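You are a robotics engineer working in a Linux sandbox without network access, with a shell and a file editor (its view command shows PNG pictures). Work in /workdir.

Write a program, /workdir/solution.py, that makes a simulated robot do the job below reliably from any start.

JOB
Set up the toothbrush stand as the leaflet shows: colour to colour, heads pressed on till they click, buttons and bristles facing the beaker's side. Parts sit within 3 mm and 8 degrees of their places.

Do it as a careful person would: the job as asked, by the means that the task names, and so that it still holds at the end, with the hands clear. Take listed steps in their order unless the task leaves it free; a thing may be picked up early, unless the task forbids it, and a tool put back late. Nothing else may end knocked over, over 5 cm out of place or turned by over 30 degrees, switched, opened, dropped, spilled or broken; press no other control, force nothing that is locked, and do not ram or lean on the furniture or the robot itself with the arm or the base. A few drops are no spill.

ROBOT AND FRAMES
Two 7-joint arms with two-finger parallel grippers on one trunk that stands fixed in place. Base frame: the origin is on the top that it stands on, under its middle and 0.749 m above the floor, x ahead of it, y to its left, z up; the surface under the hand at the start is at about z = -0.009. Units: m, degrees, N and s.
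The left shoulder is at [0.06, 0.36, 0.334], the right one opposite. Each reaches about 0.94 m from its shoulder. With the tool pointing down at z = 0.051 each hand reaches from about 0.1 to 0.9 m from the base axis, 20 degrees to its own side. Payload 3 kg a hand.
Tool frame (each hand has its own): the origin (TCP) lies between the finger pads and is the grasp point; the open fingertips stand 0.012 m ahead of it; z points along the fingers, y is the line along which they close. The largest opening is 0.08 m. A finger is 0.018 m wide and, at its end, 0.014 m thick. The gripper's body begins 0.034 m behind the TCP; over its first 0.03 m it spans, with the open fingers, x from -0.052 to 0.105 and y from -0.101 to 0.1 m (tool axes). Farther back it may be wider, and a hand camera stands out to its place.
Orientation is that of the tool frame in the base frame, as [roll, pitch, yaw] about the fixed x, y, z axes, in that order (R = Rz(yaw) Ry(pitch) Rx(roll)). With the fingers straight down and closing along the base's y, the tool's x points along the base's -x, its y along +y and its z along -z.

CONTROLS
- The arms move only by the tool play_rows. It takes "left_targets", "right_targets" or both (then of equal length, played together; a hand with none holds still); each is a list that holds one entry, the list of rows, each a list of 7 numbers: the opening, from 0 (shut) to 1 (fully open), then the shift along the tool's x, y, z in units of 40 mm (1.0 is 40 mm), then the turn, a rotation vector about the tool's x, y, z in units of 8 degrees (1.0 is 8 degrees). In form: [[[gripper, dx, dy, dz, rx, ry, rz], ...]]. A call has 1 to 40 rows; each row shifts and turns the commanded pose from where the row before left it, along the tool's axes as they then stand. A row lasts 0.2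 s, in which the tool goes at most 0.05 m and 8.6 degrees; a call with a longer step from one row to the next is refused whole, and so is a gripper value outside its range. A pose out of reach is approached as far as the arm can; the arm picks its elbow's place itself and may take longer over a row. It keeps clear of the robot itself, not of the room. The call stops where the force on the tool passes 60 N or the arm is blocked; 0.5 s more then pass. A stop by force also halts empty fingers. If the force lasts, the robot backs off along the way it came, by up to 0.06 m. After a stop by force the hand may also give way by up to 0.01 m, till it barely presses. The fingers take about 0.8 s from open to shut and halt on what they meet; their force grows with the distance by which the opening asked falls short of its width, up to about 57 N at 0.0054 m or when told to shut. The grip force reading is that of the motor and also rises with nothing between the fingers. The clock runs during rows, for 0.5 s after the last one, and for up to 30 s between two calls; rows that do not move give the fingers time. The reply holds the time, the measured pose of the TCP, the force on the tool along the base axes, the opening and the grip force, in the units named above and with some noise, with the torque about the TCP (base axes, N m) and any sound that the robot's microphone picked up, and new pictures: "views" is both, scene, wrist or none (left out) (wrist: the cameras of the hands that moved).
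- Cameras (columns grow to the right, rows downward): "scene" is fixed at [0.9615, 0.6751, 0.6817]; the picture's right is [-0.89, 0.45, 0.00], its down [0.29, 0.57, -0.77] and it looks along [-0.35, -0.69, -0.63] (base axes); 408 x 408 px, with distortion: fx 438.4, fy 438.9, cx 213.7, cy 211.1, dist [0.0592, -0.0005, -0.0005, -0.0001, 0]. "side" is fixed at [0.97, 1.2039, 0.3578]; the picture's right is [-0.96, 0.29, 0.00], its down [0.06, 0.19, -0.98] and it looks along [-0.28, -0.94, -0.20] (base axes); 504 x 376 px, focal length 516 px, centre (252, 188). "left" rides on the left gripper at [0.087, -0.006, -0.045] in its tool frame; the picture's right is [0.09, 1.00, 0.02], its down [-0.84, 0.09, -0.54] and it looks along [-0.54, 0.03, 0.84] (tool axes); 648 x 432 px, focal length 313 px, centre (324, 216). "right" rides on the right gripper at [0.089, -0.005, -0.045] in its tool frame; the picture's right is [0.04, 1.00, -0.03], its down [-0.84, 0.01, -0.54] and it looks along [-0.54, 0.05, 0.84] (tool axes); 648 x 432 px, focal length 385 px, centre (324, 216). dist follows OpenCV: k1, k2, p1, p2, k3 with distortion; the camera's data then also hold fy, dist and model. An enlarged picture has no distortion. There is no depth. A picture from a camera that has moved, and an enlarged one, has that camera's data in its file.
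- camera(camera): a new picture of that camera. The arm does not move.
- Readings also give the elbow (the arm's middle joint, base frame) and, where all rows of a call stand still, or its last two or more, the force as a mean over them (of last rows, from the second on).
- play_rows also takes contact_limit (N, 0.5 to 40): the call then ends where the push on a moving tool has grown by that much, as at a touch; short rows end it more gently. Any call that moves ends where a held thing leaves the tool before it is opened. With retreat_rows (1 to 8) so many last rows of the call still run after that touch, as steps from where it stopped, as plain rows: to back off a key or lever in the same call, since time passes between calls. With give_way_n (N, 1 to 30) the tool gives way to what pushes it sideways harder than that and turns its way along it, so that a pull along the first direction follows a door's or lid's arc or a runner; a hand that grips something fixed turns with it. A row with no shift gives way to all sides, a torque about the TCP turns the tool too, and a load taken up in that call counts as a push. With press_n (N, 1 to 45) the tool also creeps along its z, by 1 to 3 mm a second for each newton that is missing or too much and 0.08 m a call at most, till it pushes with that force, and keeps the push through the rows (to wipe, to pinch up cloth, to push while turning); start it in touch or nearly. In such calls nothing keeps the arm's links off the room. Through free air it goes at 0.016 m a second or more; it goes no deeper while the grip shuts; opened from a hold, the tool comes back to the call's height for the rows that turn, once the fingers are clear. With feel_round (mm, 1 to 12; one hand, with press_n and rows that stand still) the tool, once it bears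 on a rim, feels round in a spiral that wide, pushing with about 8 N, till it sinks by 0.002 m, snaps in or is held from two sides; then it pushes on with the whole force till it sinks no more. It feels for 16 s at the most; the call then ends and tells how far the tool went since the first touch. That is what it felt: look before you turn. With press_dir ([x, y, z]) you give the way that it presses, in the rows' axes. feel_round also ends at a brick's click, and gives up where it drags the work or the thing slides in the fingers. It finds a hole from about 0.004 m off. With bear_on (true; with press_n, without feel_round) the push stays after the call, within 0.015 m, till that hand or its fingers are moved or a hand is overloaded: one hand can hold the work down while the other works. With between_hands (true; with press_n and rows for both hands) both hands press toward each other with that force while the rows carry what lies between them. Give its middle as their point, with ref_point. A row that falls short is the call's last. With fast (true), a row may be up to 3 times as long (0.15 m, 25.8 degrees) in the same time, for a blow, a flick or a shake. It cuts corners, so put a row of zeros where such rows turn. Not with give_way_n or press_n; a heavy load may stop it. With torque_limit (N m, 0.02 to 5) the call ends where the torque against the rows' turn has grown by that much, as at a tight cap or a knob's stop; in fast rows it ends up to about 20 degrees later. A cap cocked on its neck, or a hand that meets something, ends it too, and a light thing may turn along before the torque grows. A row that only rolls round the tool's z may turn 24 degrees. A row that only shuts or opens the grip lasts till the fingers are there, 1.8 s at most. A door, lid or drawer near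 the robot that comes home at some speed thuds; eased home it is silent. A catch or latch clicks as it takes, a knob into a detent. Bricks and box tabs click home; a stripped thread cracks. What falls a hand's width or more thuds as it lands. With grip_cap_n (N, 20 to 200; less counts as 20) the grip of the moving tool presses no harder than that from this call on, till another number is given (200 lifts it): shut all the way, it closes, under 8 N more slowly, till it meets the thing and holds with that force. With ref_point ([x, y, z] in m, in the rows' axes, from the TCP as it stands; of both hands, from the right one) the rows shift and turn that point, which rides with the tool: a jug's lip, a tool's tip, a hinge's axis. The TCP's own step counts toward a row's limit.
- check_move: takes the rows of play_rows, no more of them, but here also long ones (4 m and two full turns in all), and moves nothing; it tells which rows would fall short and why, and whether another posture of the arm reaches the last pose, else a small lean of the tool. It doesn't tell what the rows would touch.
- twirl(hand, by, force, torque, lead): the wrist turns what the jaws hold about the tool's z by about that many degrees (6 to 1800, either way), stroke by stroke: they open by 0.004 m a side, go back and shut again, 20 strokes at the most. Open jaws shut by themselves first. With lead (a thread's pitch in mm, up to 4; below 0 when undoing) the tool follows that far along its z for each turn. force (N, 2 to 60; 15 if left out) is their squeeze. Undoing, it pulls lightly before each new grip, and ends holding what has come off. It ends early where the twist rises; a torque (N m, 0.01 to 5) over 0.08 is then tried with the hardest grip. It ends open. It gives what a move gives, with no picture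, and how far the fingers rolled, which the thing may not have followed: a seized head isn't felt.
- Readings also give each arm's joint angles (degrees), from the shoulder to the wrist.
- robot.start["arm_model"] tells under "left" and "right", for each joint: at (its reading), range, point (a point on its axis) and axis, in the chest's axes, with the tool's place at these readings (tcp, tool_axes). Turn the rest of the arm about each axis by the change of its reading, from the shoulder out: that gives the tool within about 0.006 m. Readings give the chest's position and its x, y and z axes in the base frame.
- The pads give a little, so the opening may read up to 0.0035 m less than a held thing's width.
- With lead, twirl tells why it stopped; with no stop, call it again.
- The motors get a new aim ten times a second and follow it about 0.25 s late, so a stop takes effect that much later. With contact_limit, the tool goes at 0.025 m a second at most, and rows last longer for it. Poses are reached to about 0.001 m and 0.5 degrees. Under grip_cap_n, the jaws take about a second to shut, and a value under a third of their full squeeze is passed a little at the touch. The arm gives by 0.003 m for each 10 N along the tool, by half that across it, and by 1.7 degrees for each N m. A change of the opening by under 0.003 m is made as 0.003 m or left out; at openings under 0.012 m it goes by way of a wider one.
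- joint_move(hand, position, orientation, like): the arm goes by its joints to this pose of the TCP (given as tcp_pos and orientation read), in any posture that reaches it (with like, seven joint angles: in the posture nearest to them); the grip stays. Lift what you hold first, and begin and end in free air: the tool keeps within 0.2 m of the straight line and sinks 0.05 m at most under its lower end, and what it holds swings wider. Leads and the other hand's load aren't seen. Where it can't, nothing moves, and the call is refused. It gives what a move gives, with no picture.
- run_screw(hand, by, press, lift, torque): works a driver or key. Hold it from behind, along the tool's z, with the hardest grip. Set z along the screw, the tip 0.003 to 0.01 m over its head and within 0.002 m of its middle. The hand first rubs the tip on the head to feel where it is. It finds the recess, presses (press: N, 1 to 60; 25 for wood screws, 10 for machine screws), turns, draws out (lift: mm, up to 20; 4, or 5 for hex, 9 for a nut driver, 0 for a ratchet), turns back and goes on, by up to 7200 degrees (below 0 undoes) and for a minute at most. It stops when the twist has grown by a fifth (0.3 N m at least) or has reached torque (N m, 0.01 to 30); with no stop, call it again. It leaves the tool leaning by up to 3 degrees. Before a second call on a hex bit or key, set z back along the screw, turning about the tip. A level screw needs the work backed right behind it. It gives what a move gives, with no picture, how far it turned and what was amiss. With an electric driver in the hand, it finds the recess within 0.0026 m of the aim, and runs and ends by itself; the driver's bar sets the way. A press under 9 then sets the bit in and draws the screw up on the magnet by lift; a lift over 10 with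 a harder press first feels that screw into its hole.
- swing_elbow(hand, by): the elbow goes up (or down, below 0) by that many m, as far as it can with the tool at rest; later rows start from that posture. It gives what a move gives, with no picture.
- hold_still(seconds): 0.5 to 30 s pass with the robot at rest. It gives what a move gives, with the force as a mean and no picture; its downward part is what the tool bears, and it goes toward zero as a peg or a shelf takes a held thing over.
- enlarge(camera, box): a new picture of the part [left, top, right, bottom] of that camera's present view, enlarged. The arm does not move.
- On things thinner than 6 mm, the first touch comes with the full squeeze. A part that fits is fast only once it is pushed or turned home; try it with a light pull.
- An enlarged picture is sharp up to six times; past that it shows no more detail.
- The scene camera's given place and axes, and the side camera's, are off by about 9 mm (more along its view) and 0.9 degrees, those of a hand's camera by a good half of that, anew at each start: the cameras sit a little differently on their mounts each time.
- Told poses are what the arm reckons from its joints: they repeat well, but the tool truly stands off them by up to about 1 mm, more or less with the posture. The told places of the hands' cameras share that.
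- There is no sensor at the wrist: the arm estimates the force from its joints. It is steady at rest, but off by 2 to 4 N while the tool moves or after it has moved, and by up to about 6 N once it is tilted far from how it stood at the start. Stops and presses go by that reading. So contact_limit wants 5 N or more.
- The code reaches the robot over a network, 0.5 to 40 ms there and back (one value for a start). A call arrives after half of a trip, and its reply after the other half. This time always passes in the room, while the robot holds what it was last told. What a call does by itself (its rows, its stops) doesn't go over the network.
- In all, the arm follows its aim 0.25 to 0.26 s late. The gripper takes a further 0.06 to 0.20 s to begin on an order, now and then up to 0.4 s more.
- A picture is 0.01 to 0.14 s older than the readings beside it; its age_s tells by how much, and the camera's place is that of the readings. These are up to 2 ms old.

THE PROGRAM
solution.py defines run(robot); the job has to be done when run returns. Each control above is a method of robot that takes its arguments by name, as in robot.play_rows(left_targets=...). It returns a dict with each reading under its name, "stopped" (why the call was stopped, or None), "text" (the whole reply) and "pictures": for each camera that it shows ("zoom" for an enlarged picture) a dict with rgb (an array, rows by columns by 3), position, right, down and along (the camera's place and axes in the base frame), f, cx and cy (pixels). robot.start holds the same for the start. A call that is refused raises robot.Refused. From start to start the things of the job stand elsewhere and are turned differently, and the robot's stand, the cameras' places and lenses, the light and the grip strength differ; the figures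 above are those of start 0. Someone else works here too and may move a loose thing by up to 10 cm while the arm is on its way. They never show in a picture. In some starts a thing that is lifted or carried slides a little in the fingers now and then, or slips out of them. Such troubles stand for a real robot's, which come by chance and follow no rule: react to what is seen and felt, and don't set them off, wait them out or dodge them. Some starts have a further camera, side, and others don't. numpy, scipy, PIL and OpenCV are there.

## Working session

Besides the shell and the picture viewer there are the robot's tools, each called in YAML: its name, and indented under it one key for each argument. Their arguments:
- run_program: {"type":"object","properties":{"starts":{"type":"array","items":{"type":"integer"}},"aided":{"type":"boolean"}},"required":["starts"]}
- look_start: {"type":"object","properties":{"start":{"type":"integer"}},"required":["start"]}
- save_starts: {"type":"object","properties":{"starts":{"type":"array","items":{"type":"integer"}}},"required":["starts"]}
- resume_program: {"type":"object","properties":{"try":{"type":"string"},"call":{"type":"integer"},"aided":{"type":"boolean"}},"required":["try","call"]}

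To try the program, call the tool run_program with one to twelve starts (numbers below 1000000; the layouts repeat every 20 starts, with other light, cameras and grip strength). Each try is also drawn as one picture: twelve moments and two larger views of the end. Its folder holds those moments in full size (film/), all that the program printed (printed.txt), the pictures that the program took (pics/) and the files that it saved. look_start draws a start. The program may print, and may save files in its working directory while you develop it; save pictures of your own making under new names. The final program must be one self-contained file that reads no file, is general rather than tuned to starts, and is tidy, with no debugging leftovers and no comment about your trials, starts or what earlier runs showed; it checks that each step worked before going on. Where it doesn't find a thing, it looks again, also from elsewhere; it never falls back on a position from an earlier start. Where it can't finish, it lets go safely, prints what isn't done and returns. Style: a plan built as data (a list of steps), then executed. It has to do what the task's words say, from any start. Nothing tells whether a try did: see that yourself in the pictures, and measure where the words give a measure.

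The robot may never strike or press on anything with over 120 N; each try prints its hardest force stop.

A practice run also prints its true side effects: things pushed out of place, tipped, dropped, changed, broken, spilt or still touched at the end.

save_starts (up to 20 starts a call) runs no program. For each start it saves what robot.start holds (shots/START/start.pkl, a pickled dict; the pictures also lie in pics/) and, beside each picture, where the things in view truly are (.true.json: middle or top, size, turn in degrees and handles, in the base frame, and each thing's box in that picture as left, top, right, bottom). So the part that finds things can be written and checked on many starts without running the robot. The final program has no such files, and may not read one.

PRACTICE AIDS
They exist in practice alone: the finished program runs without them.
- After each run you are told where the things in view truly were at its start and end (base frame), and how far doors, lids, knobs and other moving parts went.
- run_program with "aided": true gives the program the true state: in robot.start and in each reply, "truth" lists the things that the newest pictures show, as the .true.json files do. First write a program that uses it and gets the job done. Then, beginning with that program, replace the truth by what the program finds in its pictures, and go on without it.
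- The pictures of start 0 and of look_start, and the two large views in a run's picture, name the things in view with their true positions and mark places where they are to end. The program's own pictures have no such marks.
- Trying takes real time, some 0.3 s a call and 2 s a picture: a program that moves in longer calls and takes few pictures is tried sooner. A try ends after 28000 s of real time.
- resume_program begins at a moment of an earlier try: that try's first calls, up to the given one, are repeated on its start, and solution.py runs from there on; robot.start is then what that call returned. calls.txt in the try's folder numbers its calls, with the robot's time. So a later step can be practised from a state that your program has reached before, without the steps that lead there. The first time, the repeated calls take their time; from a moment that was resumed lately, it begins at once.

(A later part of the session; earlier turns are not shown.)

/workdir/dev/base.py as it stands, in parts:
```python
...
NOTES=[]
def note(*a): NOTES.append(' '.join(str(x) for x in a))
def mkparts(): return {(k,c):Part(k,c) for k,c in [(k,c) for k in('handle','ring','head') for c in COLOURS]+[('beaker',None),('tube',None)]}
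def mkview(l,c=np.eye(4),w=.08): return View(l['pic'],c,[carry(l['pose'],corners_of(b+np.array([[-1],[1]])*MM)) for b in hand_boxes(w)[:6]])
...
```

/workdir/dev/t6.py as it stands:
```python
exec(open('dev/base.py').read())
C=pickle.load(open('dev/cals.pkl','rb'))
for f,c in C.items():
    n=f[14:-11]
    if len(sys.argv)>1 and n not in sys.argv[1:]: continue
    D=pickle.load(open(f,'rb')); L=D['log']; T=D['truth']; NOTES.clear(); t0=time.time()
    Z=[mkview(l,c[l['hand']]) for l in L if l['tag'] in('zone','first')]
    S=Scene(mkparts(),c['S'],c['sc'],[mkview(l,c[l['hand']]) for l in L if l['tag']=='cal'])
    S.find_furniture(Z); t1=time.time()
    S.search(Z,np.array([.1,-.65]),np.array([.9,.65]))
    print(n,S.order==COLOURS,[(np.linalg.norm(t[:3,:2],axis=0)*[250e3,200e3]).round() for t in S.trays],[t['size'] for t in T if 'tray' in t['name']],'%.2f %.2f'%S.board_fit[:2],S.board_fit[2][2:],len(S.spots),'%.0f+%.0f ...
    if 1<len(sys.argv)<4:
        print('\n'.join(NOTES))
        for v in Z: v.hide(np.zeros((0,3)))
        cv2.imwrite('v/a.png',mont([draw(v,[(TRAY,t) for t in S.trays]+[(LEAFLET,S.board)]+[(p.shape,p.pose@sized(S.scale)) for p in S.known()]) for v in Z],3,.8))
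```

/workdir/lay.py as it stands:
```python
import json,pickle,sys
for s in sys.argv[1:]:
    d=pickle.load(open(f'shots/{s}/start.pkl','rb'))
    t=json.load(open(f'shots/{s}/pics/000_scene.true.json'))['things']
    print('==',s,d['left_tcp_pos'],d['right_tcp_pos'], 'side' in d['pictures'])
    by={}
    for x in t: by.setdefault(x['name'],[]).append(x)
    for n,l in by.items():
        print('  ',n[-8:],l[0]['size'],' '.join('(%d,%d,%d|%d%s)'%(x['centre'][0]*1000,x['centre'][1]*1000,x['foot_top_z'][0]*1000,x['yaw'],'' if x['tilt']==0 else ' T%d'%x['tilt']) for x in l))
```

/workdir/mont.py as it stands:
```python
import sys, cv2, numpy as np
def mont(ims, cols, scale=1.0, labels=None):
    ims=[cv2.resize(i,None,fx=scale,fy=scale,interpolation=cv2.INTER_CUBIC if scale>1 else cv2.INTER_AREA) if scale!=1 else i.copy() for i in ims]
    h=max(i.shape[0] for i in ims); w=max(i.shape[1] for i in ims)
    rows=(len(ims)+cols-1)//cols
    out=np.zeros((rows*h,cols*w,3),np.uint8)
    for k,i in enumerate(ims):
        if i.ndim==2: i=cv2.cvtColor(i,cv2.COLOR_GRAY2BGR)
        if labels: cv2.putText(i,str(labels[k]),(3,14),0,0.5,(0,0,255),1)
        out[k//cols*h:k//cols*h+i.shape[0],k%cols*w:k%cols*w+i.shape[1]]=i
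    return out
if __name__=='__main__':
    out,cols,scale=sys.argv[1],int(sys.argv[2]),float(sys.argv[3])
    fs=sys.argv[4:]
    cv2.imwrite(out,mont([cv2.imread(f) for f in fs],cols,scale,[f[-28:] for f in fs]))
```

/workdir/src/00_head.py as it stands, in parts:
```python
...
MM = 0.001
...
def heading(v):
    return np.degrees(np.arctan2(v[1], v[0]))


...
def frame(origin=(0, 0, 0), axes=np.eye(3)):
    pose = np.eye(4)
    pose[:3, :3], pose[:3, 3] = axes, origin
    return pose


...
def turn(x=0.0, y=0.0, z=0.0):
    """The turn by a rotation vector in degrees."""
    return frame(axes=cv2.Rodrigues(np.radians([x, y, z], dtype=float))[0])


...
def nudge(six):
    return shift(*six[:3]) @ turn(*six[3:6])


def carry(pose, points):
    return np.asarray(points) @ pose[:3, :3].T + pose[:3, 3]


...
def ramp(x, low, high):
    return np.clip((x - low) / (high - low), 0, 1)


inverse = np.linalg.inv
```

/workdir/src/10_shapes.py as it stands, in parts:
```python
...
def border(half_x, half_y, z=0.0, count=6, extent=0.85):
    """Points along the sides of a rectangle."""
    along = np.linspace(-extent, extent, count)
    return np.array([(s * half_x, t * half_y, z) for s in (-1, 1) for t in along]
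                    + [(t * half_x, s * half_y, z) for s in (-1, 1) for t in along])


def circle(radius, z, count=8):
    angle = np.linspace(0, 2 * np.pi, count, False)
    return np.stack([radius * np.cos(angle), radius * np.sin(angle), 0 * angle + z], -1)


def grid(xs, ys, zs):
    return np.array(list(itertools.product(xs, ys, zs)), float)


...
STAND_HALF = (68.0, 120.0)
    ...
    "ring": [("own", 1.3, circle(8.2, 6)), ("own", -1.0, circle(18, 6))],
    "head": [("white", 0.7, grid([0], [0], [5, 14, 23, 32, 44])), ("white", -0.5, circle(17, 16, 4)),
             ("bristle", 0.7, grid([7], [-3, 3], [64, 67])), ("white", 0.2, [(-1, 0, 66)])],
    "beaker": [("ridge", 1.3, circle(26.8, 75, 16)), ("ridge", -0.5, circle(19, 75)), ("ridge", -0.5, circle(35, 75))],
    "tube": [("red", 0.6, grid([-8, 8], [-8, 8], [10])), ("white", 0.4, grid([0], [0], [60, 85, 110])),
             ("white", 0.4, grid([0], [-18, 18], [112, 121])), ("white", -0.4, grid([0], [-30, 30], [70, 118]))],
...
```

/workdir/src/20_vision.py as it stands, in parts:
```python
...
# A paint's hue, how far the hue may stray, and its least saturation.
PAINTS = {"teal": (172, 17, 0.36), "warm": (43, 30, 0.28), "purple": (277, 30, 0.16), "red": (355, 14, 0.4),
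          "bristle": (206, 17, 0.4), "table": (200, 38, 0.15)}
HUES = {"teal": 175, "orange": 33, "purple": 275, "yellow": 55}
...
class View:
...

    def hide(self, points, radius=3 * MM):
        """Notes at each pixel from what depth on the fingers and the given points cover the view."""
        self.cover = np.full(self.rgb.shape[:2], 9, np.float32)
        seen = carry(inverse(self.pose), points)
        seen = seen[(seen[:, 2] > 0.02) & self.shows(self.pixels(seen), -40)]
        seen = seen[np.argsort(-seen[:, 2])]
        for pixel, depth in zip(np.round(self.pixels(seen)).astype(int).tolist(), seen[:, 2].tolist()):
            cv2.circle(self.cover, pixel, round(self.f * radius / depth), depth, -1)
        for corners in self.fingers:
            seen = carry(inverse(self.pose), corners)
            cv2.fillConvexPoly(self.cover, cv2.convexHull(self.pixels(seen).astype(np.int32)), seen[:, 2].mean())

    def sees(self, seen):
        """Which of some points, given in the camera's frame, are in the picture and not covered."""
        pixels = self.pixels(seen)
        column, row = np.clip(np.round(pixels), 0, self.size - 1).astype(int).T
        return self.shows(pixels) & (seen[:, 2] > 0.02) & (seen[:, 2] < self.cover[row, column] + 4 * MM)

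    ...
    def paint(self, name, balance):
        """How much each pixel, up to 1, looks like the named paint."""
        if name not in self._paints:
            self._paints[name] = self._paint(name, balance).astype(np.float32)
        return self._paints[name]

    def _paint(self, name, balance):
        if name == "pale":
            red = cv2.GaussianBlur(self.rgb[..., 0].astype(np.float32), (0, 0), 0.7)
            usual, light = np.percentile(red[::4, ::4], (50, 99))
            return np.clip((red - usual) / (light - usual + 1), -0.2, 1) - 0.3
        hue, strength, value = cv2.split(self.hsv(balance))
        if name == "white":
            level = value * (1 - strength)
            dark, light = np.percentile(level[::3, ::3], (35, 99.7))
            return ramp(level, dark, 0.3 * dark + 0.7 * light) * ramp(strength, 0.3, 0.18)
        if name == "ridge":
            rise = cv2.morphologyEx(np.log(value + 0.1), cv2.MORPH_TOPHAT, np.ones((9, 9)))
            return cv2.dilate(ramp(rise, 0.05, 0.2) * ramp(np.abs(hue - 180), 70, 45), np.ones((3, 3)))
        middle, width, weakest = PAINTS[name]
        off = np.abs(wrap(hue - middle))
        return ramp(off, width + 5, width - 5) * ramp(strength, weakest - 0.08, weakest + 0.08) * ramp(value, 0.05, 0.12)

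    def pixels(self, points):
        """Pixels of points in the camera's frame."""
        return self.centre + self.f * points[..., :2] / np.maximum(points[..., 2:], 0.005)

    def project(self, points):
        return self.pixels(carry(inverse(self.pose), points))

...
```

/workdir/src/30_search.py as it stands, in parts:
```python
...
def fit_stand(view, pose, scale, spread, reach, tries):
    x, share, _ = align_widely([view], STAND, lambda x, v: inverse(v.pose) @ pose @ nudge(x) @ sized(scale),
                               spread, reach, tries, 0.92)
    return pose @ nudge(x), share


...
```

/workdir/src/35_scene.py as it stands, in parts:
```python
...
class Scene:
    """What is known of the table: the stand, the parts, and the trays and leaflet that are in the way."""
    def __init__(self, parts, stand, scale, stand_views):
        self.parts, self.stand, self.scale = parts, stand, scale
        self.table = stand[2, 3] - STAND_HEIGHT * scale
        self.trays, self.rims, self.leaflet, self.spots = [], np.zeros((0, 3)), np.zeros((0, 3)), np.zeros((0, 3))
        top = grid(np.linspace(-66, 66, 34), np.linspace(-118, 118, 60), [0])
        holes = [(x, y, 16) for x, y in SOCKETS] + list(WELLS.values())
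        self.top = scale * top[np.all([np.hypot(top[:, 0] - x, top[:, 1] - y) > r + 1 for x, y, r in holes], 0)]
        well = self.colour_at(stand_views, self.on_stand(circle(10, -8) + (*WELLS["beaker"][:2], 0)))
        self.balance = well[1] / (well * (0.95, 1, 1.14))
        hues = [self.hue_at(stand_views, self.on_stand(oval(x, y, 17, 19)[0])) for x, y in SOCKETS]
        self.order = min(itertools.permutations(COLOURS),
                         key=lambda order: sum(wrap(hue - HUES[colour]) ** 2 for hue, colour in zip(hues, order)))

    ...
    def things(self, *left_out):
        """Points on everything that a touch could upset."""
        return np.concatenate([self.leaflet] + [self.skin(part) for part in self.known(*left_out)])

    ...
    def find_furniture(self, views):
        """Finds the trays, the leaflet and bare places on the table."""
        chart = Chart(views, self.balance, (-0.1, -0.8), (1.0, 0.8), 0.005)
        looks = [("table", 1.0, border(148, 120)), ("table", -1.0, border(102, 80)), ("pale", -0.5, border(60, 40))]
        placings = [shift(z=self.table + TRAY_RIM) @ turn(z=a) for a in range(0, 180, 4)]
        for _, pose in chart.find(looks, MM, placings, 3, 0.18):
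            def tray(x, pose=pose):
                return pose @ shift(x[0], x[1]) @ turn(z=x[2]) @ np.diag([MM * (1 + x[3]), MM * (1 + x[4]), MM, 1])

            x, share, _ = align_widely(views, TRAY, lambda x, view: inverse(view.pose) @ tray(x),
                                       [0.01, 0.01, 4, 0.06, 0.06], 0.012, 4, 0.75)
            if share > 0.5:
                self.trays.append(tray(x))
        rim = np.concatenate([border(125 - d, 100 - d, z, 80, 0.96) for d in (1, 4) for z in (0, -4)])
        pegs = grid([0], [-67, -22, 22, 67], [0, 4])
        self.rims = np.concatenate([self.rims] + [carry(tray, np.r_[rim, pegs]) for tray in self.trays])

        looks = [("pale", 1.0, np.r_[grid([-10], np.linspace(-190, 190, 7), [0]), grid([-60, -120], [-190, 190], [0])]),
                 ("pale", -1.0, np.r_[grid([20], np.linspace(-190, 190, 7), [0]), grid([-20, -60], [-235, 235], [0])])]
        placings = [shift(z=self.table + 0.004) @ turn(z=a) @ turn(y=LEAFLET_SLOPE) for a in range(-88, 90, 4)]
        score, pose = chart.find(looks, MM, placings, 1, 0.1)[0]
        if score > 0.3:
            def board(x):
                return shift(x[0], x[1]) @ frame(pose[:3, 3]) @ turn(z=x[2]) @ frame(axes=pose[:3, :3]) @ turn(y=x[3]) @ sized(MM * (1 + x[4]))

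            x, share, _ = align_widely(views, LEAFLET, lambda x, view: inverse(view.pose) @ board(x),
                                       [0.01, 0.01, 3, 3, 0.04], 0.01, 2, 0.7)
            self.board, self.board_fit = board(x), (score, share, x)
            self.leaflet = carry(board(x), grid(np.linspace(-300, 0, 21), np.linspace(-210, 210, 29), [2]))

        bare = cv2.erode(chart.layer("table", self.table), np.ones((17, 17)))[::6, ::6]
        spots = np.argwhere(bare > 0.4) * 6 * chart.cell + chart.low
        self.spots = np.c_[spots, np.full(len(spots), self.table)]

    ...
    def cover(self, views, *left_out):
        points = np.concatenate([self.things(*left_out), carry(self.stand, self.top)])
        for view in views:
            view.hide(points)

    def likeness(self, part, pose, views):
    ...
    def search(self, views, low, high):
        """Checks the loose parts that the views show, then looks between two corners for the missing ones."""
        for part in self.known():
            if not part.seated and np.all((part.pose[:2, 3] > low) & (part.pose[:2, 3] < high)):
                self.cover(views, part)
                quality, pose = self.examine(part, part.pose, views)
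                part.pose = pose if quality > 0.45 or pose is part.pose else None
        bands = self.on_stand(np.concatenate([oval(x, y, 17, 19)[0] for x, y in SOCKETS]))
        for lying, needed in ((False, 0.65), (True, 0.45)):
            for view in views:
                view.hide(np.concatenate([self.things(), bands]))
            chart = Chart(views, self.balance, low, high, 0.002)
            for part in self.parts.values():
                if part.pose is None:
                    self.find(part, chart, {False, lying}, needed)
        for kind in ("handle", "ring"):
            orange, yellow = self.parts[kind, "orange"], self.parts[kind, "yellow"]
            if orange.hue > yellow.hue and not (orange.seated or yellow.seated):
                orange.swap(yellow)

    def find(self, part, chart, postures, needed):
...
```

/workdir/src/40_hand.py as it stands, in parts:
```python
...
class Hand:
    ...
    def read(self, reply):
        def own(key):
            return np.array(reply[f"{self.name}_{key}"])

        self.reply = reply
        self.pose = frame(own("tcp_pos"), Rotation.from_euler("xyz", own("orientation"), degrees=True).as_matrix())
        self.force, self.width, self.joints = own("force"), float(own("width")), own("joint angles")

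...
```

View /workdir/v/a.png

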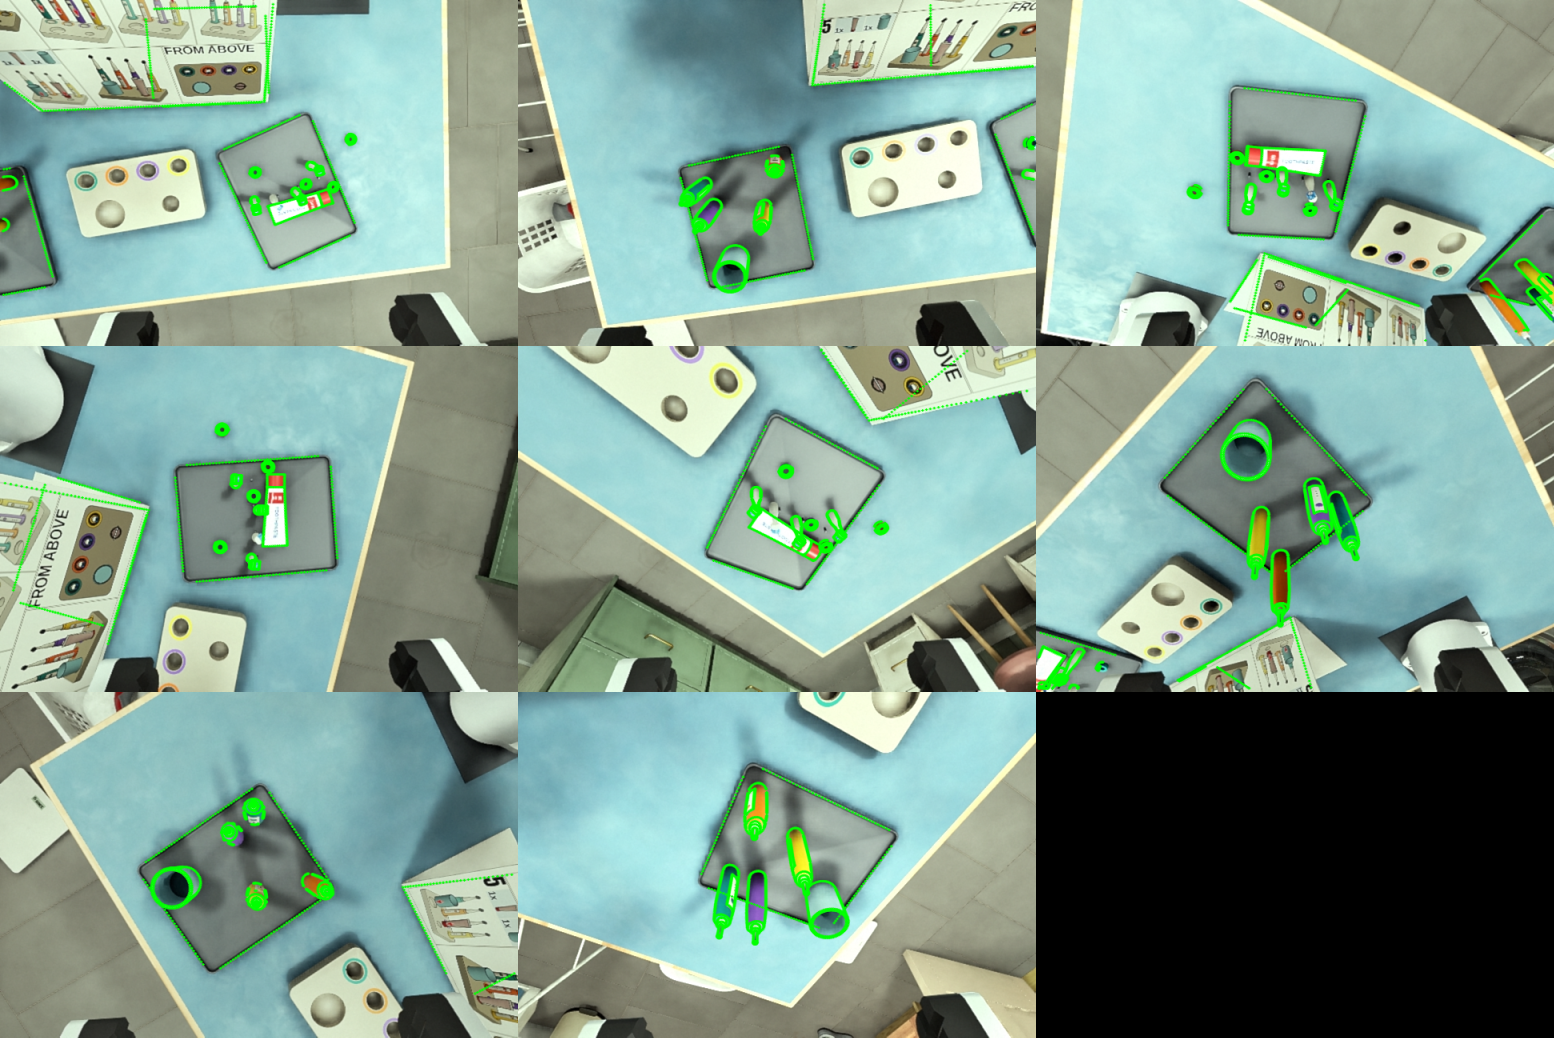

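```bash
cd /workdir && cat > dev/t7.py <<'E'
exec(open('dev/base.py').read())
C=pickle.load(open('dev/cals.pkl','rb')); ims=[]
for f,c in C.items():
    n=f[14:-11]
    if n not in sys.argv[1:]: continue
    D=pickle.load(open(f,'rb')); L=D['log']
    Z=[mkview(l,c[l['hand']]) for l in L if l['tag'] in('zone',)]
    S=Scene(mkparts(),c['S'],c['sc'],[mkview(l,c[l['hand']]) for l in L if l['tag']=='cal'])
    for v in (Z[0],Z[2]):
        sl=np.s_[130:290,240:400]
        ims+=[v.rgb[:,:,::-1][sl].copy(),np.uint8(255*np.dstack([v.paint(p,S.balance) for p in('bristle','white','red')]))[sl].copy()]
cv2.imwrite('v/a.png',mont(ims,8,1.2))
E
python3 dev/t7.py 12 11 37 29 24 38 7 23
```

```text
(no output)
```

View /workdir/v/a.png

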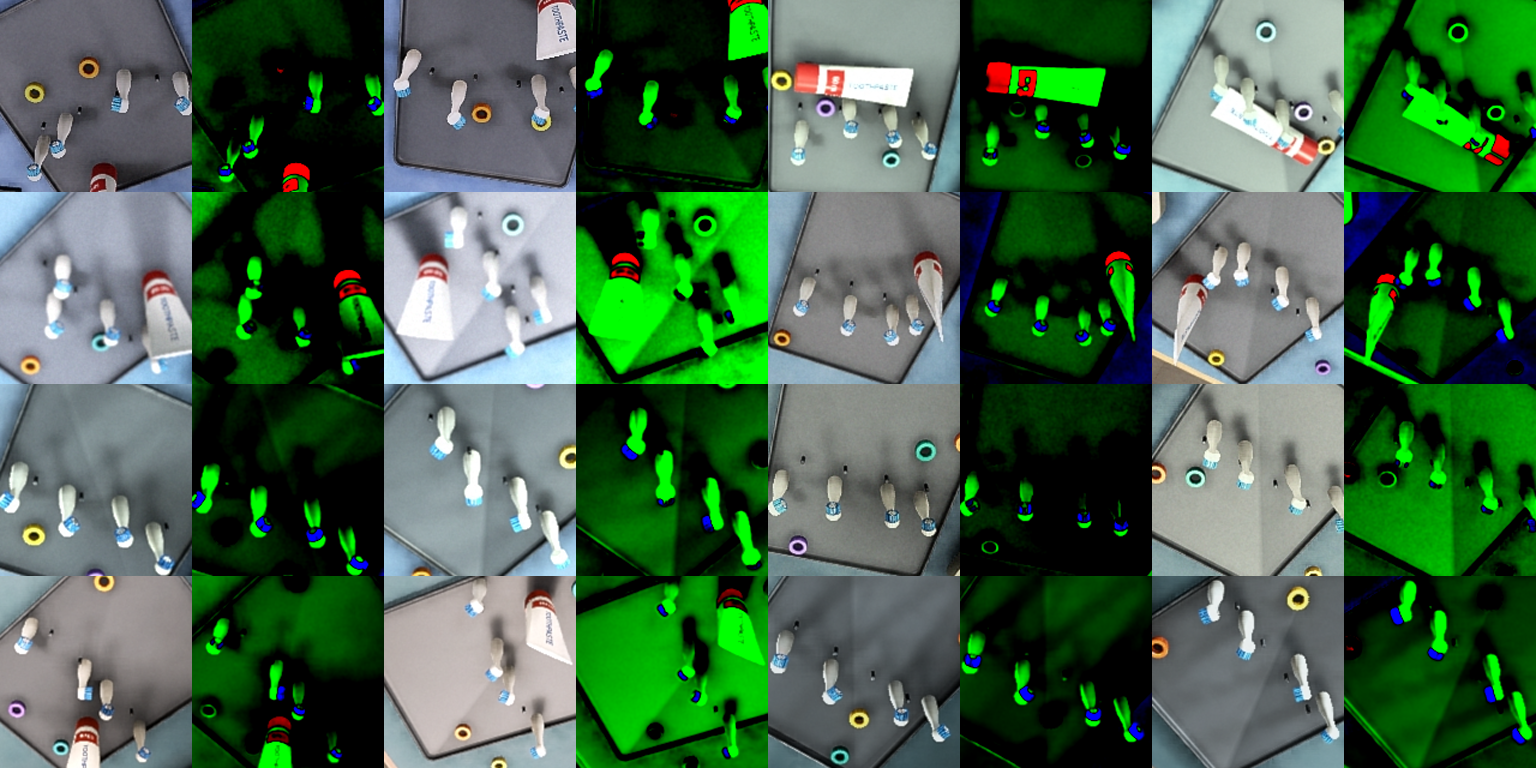

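```bash
cd /workdir && python3 - <<'E'
s=open('src/20_vision.py').read()
s=s.replace('''PAINTS = {"teal": (172, 17, 0.36), "warm": (43, 30, 0.28), "purple": (277, 30, 0.16), "red": (355, 14, 0.4),
          "bristle": (206, 17, 0.4), "table": (200, 38, 0.15)}''','''PAINTS = {"teal": (172, 17, 0.36), "warm": (43, 30, 0.28), "purple": (277, 30, 0.16), "red": (355, 14, 0.4),
          "table": (200, 38, 0.15)}''')
s=s.replace('''        middle, width, weakest = PAINTS[name]''','''        if name == "bristle":
            blue = strength * ramp(np.abs(hue - 204), 35, 20)
            return ramp(cv2.morphologyEx(blue, cv2.MORPH_TOPHAT, np.ones((21, 21))), 0.1, 0.3)
        middle, width, weakest = PAINTS[name]''')
s=s.replace('''    def hide(self, points, radius=3 * MM):
        """Notes at each pixel from what depth on the fingers and the given points cover the view."""
        self.cover = np.full(self.rgb.shape[:2], 9, np.float32)
''','''    def hide(self, points, walls=()):
        """Notes at each pixel from what depth on the fingers, the points and the walls cover the view."""
        def fill(solids):
            for corners in solids:
                seen = carry(inverse(self.pose), corners)
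                cv2.fillConvexPoly(self.cover, cv2.convexHull(self.pixels(seen).astype(np.int32)), seen[:, 2].mean())

        self.cover = np.full(self.rgb.shape[:2], 9, np.float32)
        fill(walls)
''')
s=s.replace('''round(self.f * radius / depth), depth, -1)
        for corners in self.fingers:
            seen = carry(inverse(self.pose), corners)
            cv2.fillConvexPoly(self.cover, cv2.convexHull(self.pixels(seen).astype(np.int32)), seen[:, 2].mean())
''','''round(self.f * 3 * MM / depth), depth, -1)
        fill(self.fingers)
''')
open('src/20_vision.py','w').write(s)
s=open('src/10_shapes.py').read()
s=s.replace('''    "head": [("white", 0.7, grid([0], [0], [5, 14, 23, 32, 44])), ("white", -0.5, circle(17, 16, 4)),
             ("bristle", 0.7, grid([7], [-3, 3], [64, 67])), ("white", 0.2, [(-1, 0, 66)])],''','''    "head": [("white", 0.5, grid([0], [0], [8, 18, 28, 40, 66])), ("white", -0.5, circle(17, 22, 4)),
             ("bristle", 0.9, grid([7], [-3, 3], [62, 66])), ("bristle", -0.3, [(-2, 0, 64)])],''')
s=s.replace('''    "tube": [("red", 0.6, grid([-8, 8], [-8, 8], [10])), ("white", 0.4, grid([0], [0], [60, 85, 110])),''','''    "tube": [("red", 0.8, grid([-8, 8], [-8, 8], [10])), ("white", 0.2, grid([0], [0], [60, 85, 110])),''')
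open('src/10_shapes.py','w').write(s)
s=open('src/35_scene.py').read()
a=s.index('''        looks = [("table", 1.0, border(148'''); b=s.index('''        looks = [("pale", 1.0, np.r_'''); c=s.index("        bare = cv2")
s=s[:a]+s[b:c]+s[a:b]+s[c:]
s=s.replace("for _, pose in chart.find(looks, MM, placings, 3, 0.18):","for score, pose in chart.find(looks, MM, placings, 3, 0.18):")
s=s.replace('''            if share > 0.5:
''','''            note("tray", score, share)
            if share > 0.5 and np.all(np.linalg.norm((self.leaflet - pose[:3, 3])[:, :2], axis=1) > 0.08):
''')
s=s.replace('''            view.hide(points)
''','''            view.hide(points, self.walls)
''').replace('''view.hide(np.concatenate([self.things(), bands]))''','''view.hide(np.concatenate([self.things(), bands]), self.walls)''')
s=s.replace('''np.linspace(-210, 210, 29), [2]))
''','''np.linspace(-210, 210, 29), [2]))
            self.walls = [self.leaflet]
''').replace("        self.trays, self.rims, self.leaflet, self.spots = [], np.zeros((0, 3)), np.zeros((0, 3)), np.zeros((0, 3))","        self.trays, self.walls = [], []\n        self.rims = self.leaflet = self.spots = np.zeros((0, 3))")
open('src/35_scene.py','w').write(s)
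s=open('dev/t6.py').read()
s=s.replace("[t['size'] for t in T if 'tray' in t['name']],'%.2f %.2f'%S.board_fit[:2],S.board_fit[2][2:],","[[int(float(y)*100) for y in x.split()[1:]] for x in NOTES if 'tray' in x],'%.2f %.2f'%S.board_fit[:2],").replace("*[250e3,200e3]).round()","*[250e3,200e3]).astype(int).tolist()")
open('dev/t6.py','w').write(s)
E
(python3 dev/t6.py 11 12 5 7 20 21 23 24 > /tmp/a &  python3 dev/t6.py 26 28 29 30 33 35 37 38 > /tmp/b; wait); cat /tmp/a /tmp/b
```

```text
11 True [[260, 215], [239, 194]] [[105, 84], [101, 73], [53, 37]] 0.43 0.83 129 1+5s 17 ['ring (teal) [-0.79 -2.16  3.19] yaw 0 tilt 6/0']
12 True [[237, 203], [262, 195]] [[93, 75], [82, 95], [47, 62]] 0.56 0.86 196 1+11s 45 ['head (teal) [ 0.47 -0.27  1.54] yaw -8 tilt 1/0', 'tube [-0.04 -0.29  2.75] yaw -0 tilt 97/97']
5 True [[244, 216], [242, 191]] [[90, 89], [89, 86], [48, 53]] 0.66 0.94 260 1+10s 37 ['handle (orange) [-0.13 -0.29  0.95] yaw 179 tilt 0/0', 'ring (orange) [-1.63 -2.21 -0.55] yaw 0 tilt 1/0', 'tube MISSING']
7 True [[240, 191], [267, 192]] [[90, 77], [75, 88], [52, 67]] 0.78 0.87 189 1+16s 74 ['handle (teal) [-0.6   0.04 -3.58] yaw 0 tilt 0/0', 'handle (orange) [ 0.06 -0.48 -2.45] yaw 0 tilt 0/0', 'handle (yellow) [-0.68  0.32 -2.66] yaw -0 tilt 0/0', 'ring (orange) [-1.96  1.67 -4.1 ] yaw 0 tilt 3/0', 'ring (purple) [   6.38 -652.18   22.33] yaw 0 tilt 92/0', 'head (orange) MISSING', 'head (purple) MISSING', 'head (yellow) MISSING', 'beaker [-0.09  0.17 -2.37] yaw 0 tilt 11/11']
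20 True [[261, 209], [241, 190]] [[78, 92], [56, 80], [40, 38]] 0.72 0.87 20 1+7s 24 ['handle (teal) [ 0.78 -0.24  1.12] yaw -11 tilt 0/0']
21 True [[266, 211], [245, 197]] [[83, 86], [64, 79], [45, 44]] 0.70 0.92 159 1+8s 30 ['ring (teal) [-0.18  0.71 -0.61] yaw 0 tilt 7/0', 'head (yellow) [-0.26 -0.52  0.85] yaw 9 tilt 0/0']
23 True [[274, 195], [246, 197]] [[77, 93], [64, 79], [53, 26]] 0.71 0.98 187 1+5s 28 ['handle (yellow) [-0.34 -0.52  1.04] yaw -75 tilt 0/0', 'ring (teal) [-1.54 -0.75 -0.27] yaw 0 tilt 7/0']
24 True [[245, 196], [236, 215]] [[100, 85], [98, 89], [52, 37]] 0.66 0.88 189 1+5s 23 ['handle (purple) [ 0.16 -0.18  2.9 ] yaw 1 tilt 0/0', 'handle (yellow) [ 0.64 -0.49  2.28] yaw 2 tilt 0/0', 'ring (teal) [-1.08 -0.8   0.43] yaw 0 tilt 6/0', 'tube [ 0.14 -0.73  3.01] yaw 2 tilt 0/0']
26 True [[259, 189], [238, 193]] [[80, 92], [70, 78], [40, 44]] 0.64 0.97 92 1+5s 17 ['tube [ 0.12 -0.93  2.66] yaw 1 tilt 0/0']
28 True [[243, 200], [249, 196]] [[100, 79], [82, 93], [52, 24]] 0.56 0.76 111 1+10s 42 ['ring (teal) [ 1.53 -1.39 -1.92] yaw 0 tilt 8/0']
29 True [[240, 204], [242, 191], [238, 197]] [[68, 78], [54, 91], [40, 53]] 0.73 0.94 134 1+5s 23 []
30 True [[245, 199], [242, 192], [233, 148]] [[96, 80], [94, 76], [53, 54]] 0.60 0.97 205 1+5s 18 ['ring (teal) [-1.3  -1.02  0.67] yaw 0 tilt 6/0', 'tube [0.13 0.54 2.72] yaw -1 tilt 0/0']
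33 True [[235, 199], [255, 219], [224, 168]] [[83, 86], [75, 94], [45, 53]] 0.73 0.92 179 1+6s 22 ['handle (yellow) [-0.82 -0.15  2.57] yaw -0 tilt 0/0', 'ring (yellow) [-1.35 -1.28  2.3 ] yaw 0 tilt 2/0', 'head (teal) [-1.43 -0.45  3.16] yaw -0 tilt 0/0', 'head (orange) [-1.57 -0.72  3.17] yaw -2 tilt 0/0', 'head (purple) [-1.26 -0.39  2.88] yaw 4 tilt 0/0', 'head (yellow) [-1.63 -0.08  2.75] yaw 3 tilt 0/0', 'tube [-1.56 -1.4   3.76] yaw 0 tilt 0/0']
35 True [[261, 210], [251, 200], [276, 157]] [[84, 89], [84, 78], [52, 56]] 0.68 0.89 240 1+5s 18 ['handle (teal) [-1.35 -0.21  2.4 ] yaw 2 tilt 1/0', 'handle (orange) [-0.74  0.4   2.77] yaw -0 tilt 0/0', 'handle (purple) [-0.53  0.13  2.95] yaw 0 tilt 0/0', 'handle (yellow) [-0.52  0.89  2.68] yaw 3 tilt 0/0', 'ring (teal) [-0.21 -1.11  1.59] yaw 0 tilt 5/0', 'head (teal) [-0.46 -0.29  2.58] yaw -2 tilt 0/0', 'head (orange) [-0.26 -0.21  2.71] yaw 2 tilt 0/0', 'head (yellow) [0.04 0.1  3.23] yaw -1 tilt 0/0', 'tube [-0.45 -0.37  4.18] yaw 0 tilt 0/0']
37 True [[237, 190], [266, 202], [215, 189]] [[78, 64], [47, 80], [44, 52]] 0.70 0.70 119 1+17s 59 ['handle (teal) [-1.99  0.51  3.02] yaw 2 tilt 0/0', 'handle (orange) [-0.4   0.66  6.41] yaw 2 tilt 1/0', 'handle (purple) [-0.72  1.72  4.83] yaw 6 tilt 1/0', 'handle (yellow) [-0.59  0.87  5.48] yaw 3 tilt 0/0', 'ring (teal) [-1.45 -0.34  3.93] yaw 0 tilt 3/0', 'ring (orange) [-251.32 -968.19    7.62] yaw 0 tilt 113/0', 'ring (purple) [-1.89 -0.37  3.53] yaw 0 tilt 1/0', 'ring (yellow) [ 12.9  -70.54   6.02] yaw 0 tilt 1/0', 'head (teal) [-1.83  0.54  4.57] yaw -1 tilt 0/0', 'head (orange) [-2.31 -0.13  4.44] yaw -3 tilt 0/0', 'head (purple) [-2.36  0.    3.89] yaw 0 tilt 0/0', 'head (yellow) [-2.64 -0.3   4.96] yaw 2 tilt 1/0', 'beaker [-1.67  1.67  5.55] yaw 0 tilt 0/0',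 'tube [-0.98  0.42  6.68] yaw 1 tilt 0/0']
38 True [[248, 196], [262, 210]] [[93, 83], [84, 96], [51, 49]] 0.53 0.85 223 1+5s 17 ['head (teal) [-0.22 -0.3   2.25] yaw -1 tilt 0/0', 'tube [ 0.38 -0.85  2.38] yaw 1 tilt 0/0']
```

```bash
cd /workdir && python3 dev/t6.py 5 | grep ^tube; python3 dev/t6.py 37 | grep '^ring (\(yel\|ora\)' | grep -v ' 0.00 '; python3 dev/t6.py 7 | grep '^ring (pur\|^head (\(teal\|ora\)'| grep -v ' 0.00 '; python3 lay.py 7; python3 - <<'E'
exec(open('dev/base.py').read())
ims=[]
for n in ('006_start5','006_start7','007_start37'):
    D=pickle.load(open(f'runs/{n}/survey.pkl','rb')); L=D['log']
    ims+=[l['pic']['rgb'][70:370,170:480,::-1] for l in L if l['tag'] in('first','zone') and l['hand']=='left']
cv2.imwrite(f'v/a.png',mont(ims,4,1.2))
E
```

```text
tube 0.50 0.58 [526.35 457.79   3.85] 1.0
tube 0.42 0.06 [109.17 406.54   1.89] 1.0
tube 0.42 0.06 [127.92 376.56  -0.78] 1.0
tube 0.41 0.25 [521.56 444.97   5.71] 1.0
tube 0.40 0.00 [ 570.   -566.      1.09] 1.0
tube 0.38 0.06 [ 566.3  -544.29    5.77] 1.0
tube 0.53 0.10 [105.83 466.01  16.78] -0.03
tube 0.53 0.15 [112.21 254.83  17.85] -0.03
tube 0.52 0.13 [ 75.17 250.93  12.5 ] 0.01
tube 0.52 0.06 [ 76.82 453.44  15.07] -0.07
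tube 0.51 0.08 [ 95.5  476.32   9.61] 0.06
tube 0.51 0.10 [ 94.31 267.77   7.51] 0.07
ring (orange) 0.79 0.94 [613.89 425.4   -3.25] 1.0
ring (yellow) 0.50 0.23 [ 360.25 -540.67    0.3 ] 0.97
ring (yellow) 0.48 0.59 [ 445.06 -179.53   -3.96] 1.0
ring (yellow) 0.70 0.49 [ 364.58 -546.1     7.32] -0.4
ring (yellow) 0.70 0.38 [ 463.65 -542.39    1.82] 0.47
ring (yellow) 0.69 0.36 [526.18  97.42  19.35] 0.99
ring (yellow) 0.68 0.21 [ 343.49 -542.47    4.8 ] -0.02
ring (purple) 0.38 0.03 [ 529.26 -300.99  -11.23] 1.0
ring (purple) 0.37 0.27 [ 539.45 -316.86   -4.89] 1.0
ring (purple) 0.34 0.48 [518.17 350.04  -9.77] 1.0
ring (purple) 0.34 0.03 [ 529.52 -323.24   -5.8 ] 1.0
head (teal) 0.75 0.73 [512.49 243.82  -4.3 ] 1.0
head (teal) 0.62 0.46 [ 609.35 -275.92  -10.21] 1.0
head (teal) 0.60 0.48 [509.12 135.88  -3.53] 1.0
head (teal) 0.58 0.09 [ 570.11 -304.01  -10.82] 1.0
head (orange) 0.62 0.46 [ 609.35 -275.92  -10.21] 1.0
head (orange) 0.60 0.48 [509.12 135.88  -3.53] 1.0
head (orange) 0.58 0.09 [ 570.11 -304.01  -10.82] 1.0
head (orange) 0.54 0.28 [ 609.28 -276.28  -10.12] 1.0
ring (purple) 0.38 0.48 [518.05 350.14  -9.93] 1.0
ring (purple) 0.36 0.42 [514.35 350.89  -5.12] -0.06
ring (purple) 0.34 0.57 [ 520.2  -301.66   18.47] -0.03
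head (orange) 0.70 0.12 [ 144.16 -295.27   25.81] -0.07
== 7 [0.5279, 0.2065, 0.3252] [0.5158, -0.3368, 0.3191] True
   sh stand [0.238, 0.135, 0.028] (513,-72,-8|80)
   h handle [0.028, 0.024, 0.146] (464,-304,-4|96) (526,-412,-4|71) (534,-310,-4|111) (456,-407,-4|81)
   ker ring [0.02, 0.02, 0.009] (482,179,-4|144) (425,241,-4|130) (518,349,-8|-16) (726,332,-8|-140)
   g beaker [0.056, 0.056, 0.075] (592,-294,-5|-3 T11)
   othpaste [0.043, 0.03, 0.123] (568,152,-4|-57)
   ush head [0.015, 0.018, 0.069] (511,134,-4|41) (525,189,-4|92) (514,243,-4|65) (557,249,-4|91)
   dle tray [0.196, 0.245, 0.011] (540,-362,-8|86)
```

View /workdir/v/a.png

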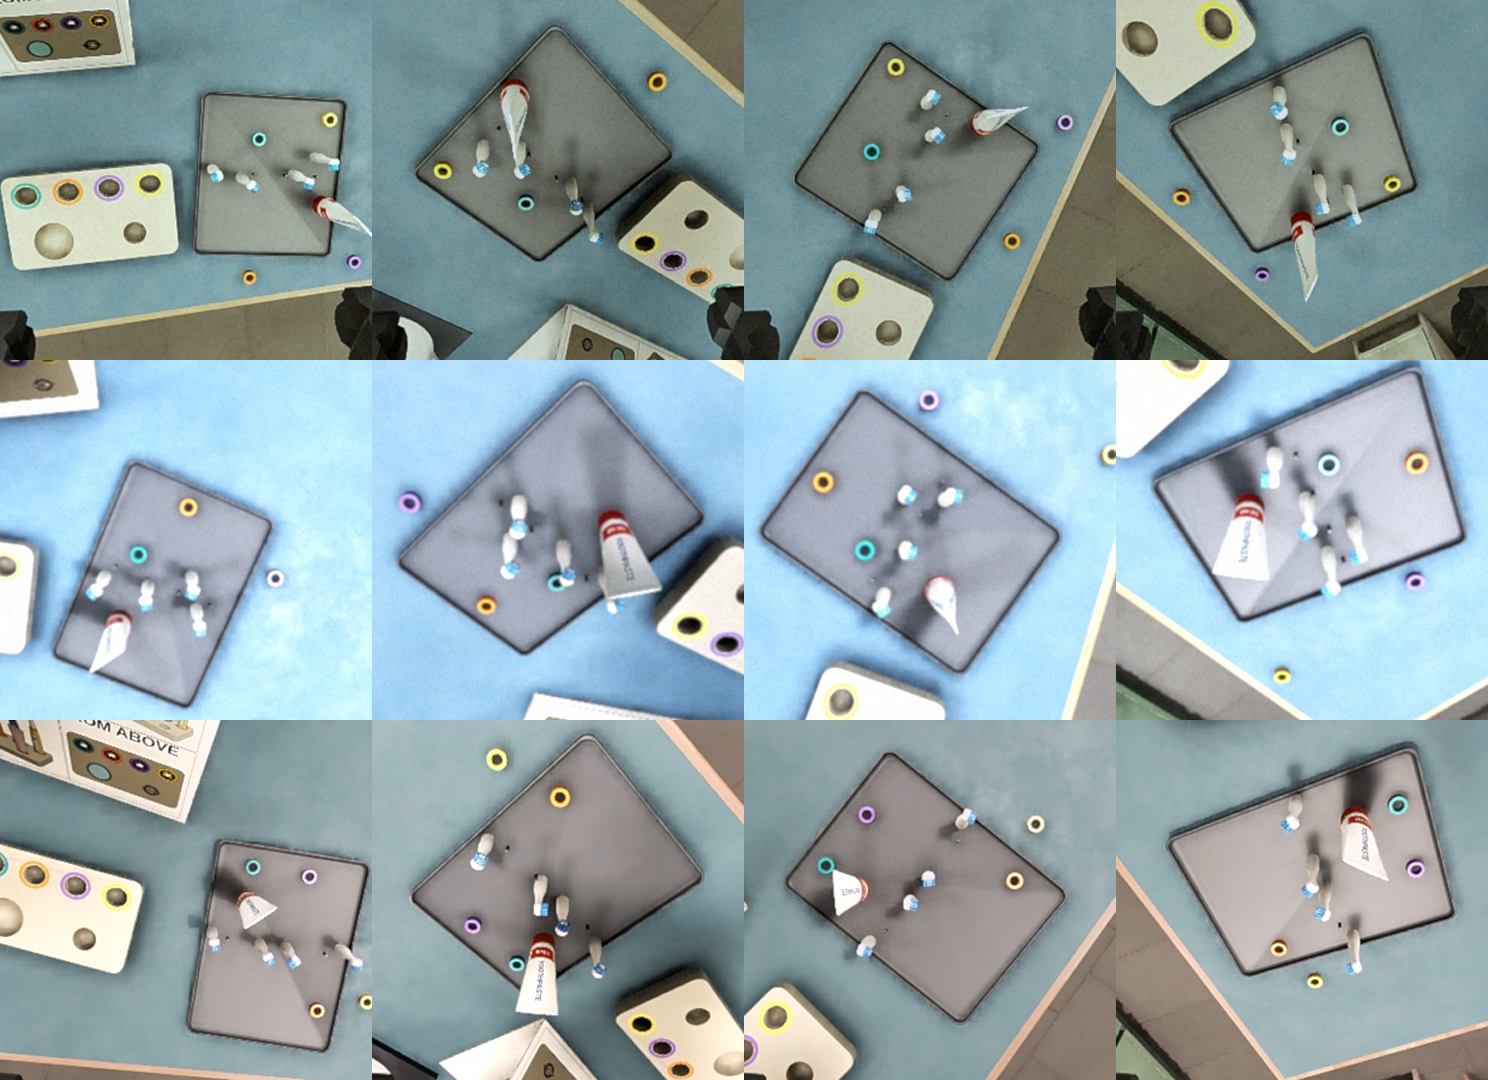

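```bash
cd /workdir && cat > dev/t8.py <<'E'
exec(open('dev/base.py').read())
C=pickle.load(open('dev/cals.pkl','rb'))
marks = border(*STAND_HALF, count=3) * 0.8
for f,c in C.items():
    n=f[14:-11]
    D=pickle.load(open(f,'rb')); L=D['log']; st=[t for t in D['truth'] if 'stand' in t['name']][0]; tz=np.array([*st['centre'][:2],st['foot_top_z'][1]])
    pose,scale=frame(c['S'][:3,3])@turn(z=heading(c['S'][:3,0])),c['sc']; sight=[]
    for l in L:
        v=mkview(l,c[l['hand']])
        if v.sees(carry(inverse(v.pose)@pose,marks*scale)).mean()<.9: continue
        seen,share=fit_stand(v,pose,scale,[.004]*3+[.5]*3,.003,6)
        if share>.75: sight.append((int(l['hand']=='right'),v,v.project(carry(seen,marks*scale)),l['tag']))
    row=[]
    for tags,fo,tilt in((('cal',),1e-6,.05),(('cal','zone','first'),1e-6,.05),(('cal','zone','first'),1e-6,.001),(('cal','zone','first'),.01,.001)):
        spread = np.array([0.02, 0.02, 0.02, tilt,tilt, 5, 0.1] + [0.004, 0.004, 0.007, 0.5, 0.5, 0.5,fo] * 2)
        def misses(z):
            x, found = z * spread, []
            for k, view, pixels,tag in sight:
                if tag not in tags: continue
                seen = carry(inverse(view.told @ nudge(x[7 + 7 * k:])) @ pose @ nudge(x), marks * scale * (1 + x[6]))*[1+x[13+7*k],1+x[13+7*k],1]
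                found.append(((view.pixels(seen) - pixels) * seen[:, 2:] / view.f / (0.6 * MM)).ravel())
            return np.concatenate(found + [z])
        r=least_squares(misses, np.zeros(len(spread)), loss="soft_l1", f_scale=2); x=r.x*spread
        row.append('z%5.1f s%5.1f r%.2f'%((pose[2,3]+x[2]-tz[2])*1e3,(scale*(1+x[6])*240/st['size'][0]-1)*1e3,r.fun.std()*.6))
    print(n.rjust(2),len(sight),' | '.join(row),x[[13,20]]*1e3)
E
python3 dev/t8.py
```

```text
11 14 z -0.4 s -3.0 r0.24 | z  0.8 s -2.4 r0.33 | z  0.8 s -2.4 r0.33 | z  0.7 s -2.2 r0.32 [-3.43  3.07]
12 13 z  0.6 s -1.3 r0.30 | z  0.4 s  1.2 r0.29 | z  0.4 s  1.2 r0.30 | z  0.5 s  0.8 r0.29 [-2.38  1.56]
 5 13 z  0.1 s -2.0 r0.33 | z  1.4 s -4.8 r0.35 | z  1.4 s -4.9 r0.35 | z  1.1 s -3.9 r0.34 [0.72 5.16]
 7 12 z -1.8 s -2.3 r0.36 | z -1.0 s  6.2 r0.53 | z -1.0 s  6.2 r0.53 | z -0.6 s  5.3 r0.51 [-5.7  -5.37]
20 13 z -0.1 s -5.1 r0.36 | z  0.8 s -3.6 r0.39 | z  0.8 s -3.6 r0.39 | z  0.6 s -2.9 r0.38 [ 4.99 -0.76]
21 13 z -1.4 s  0.2 r0.19 | z -1.1 s  0.2 r0.21 | z -1.1 s  0.2 r0.22 | z -1.1 s  0.4 r0.21 [1.56 0.56]
23 15 z -0.5 s -1.6 r0.29 | z -0.5 s  0.2 r0.32 | z -0.5 s  0.1 r0.33 | z -0.3 s -0.0 r0.33 [-0.17 -2.5 ]
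24 13 z  0.3 s -2.6 r0.28 | z  0.6 s -1.5 r0.31 | z  0.6 s -1.5 r0.31 | z  0.5 s -1.2 r0.31 [ 1.6  -1.08]
26 12 z  0.6 s -4.9 r0.19 | z  0.8 s -3.6 r0.19 | z  0.8 s -3.6 r0.19 | z  0.8 s -3.6 r0.19 [1.37 0.15]
28 11 z  0.1 s -3.2 r0.24 | z  0.1 s -1.1 r0.24 | z  0.1 s -1.1 r0.24 | z  0.1 s -0.7 r0.24 [ 0.49 -1.87]
29 11 z -1.0 s -0.1 r0.18 | z -0.9 s  1.8 r0.18 | z -0.9 s  1.8 r0.18 | z -0.9 s  2.0 r0.18 [-2.1   0.17]
30 14 z  0.3 s -2.6 r0.31 | z  0.4 s -0.6 r0.30 | z  0.4 s -0.6 r0.30 | z  0.4 s -0.8 r0.30 [-2.94  1.14]
33 13 z  1.1 s -2.0 r0.30 | z  1.3 s -1.4 r0.28 | z  1.3 s -1.4 r0.29 | z  1.2 s -1.3 r0.29 [0.63 0.44]
35 13 z  0.8 s -2.2 r0.26 | z  1.0 s -1.8 r0.26 | z  1.0 s -1.8 r0.26 | z  1.0 s -1.6 r0.26 [-0.56  1.86]
37 12 z  2.8 s -6.9 r0.69 | z  2.9 s  4.5 r0.78 | z  2.9 s  4.4 r0.78 | z  3.2 s  4.4 r0.77 [-8.86 -5.42]
38 13 z  0.1 s -2.8 r0.44 | z  0.5 s -2.1 r0.41 | z  0.5 s -2.1 r0.41 | z  0.4 s -1.5 r0.40 [0.22 3.35]
```

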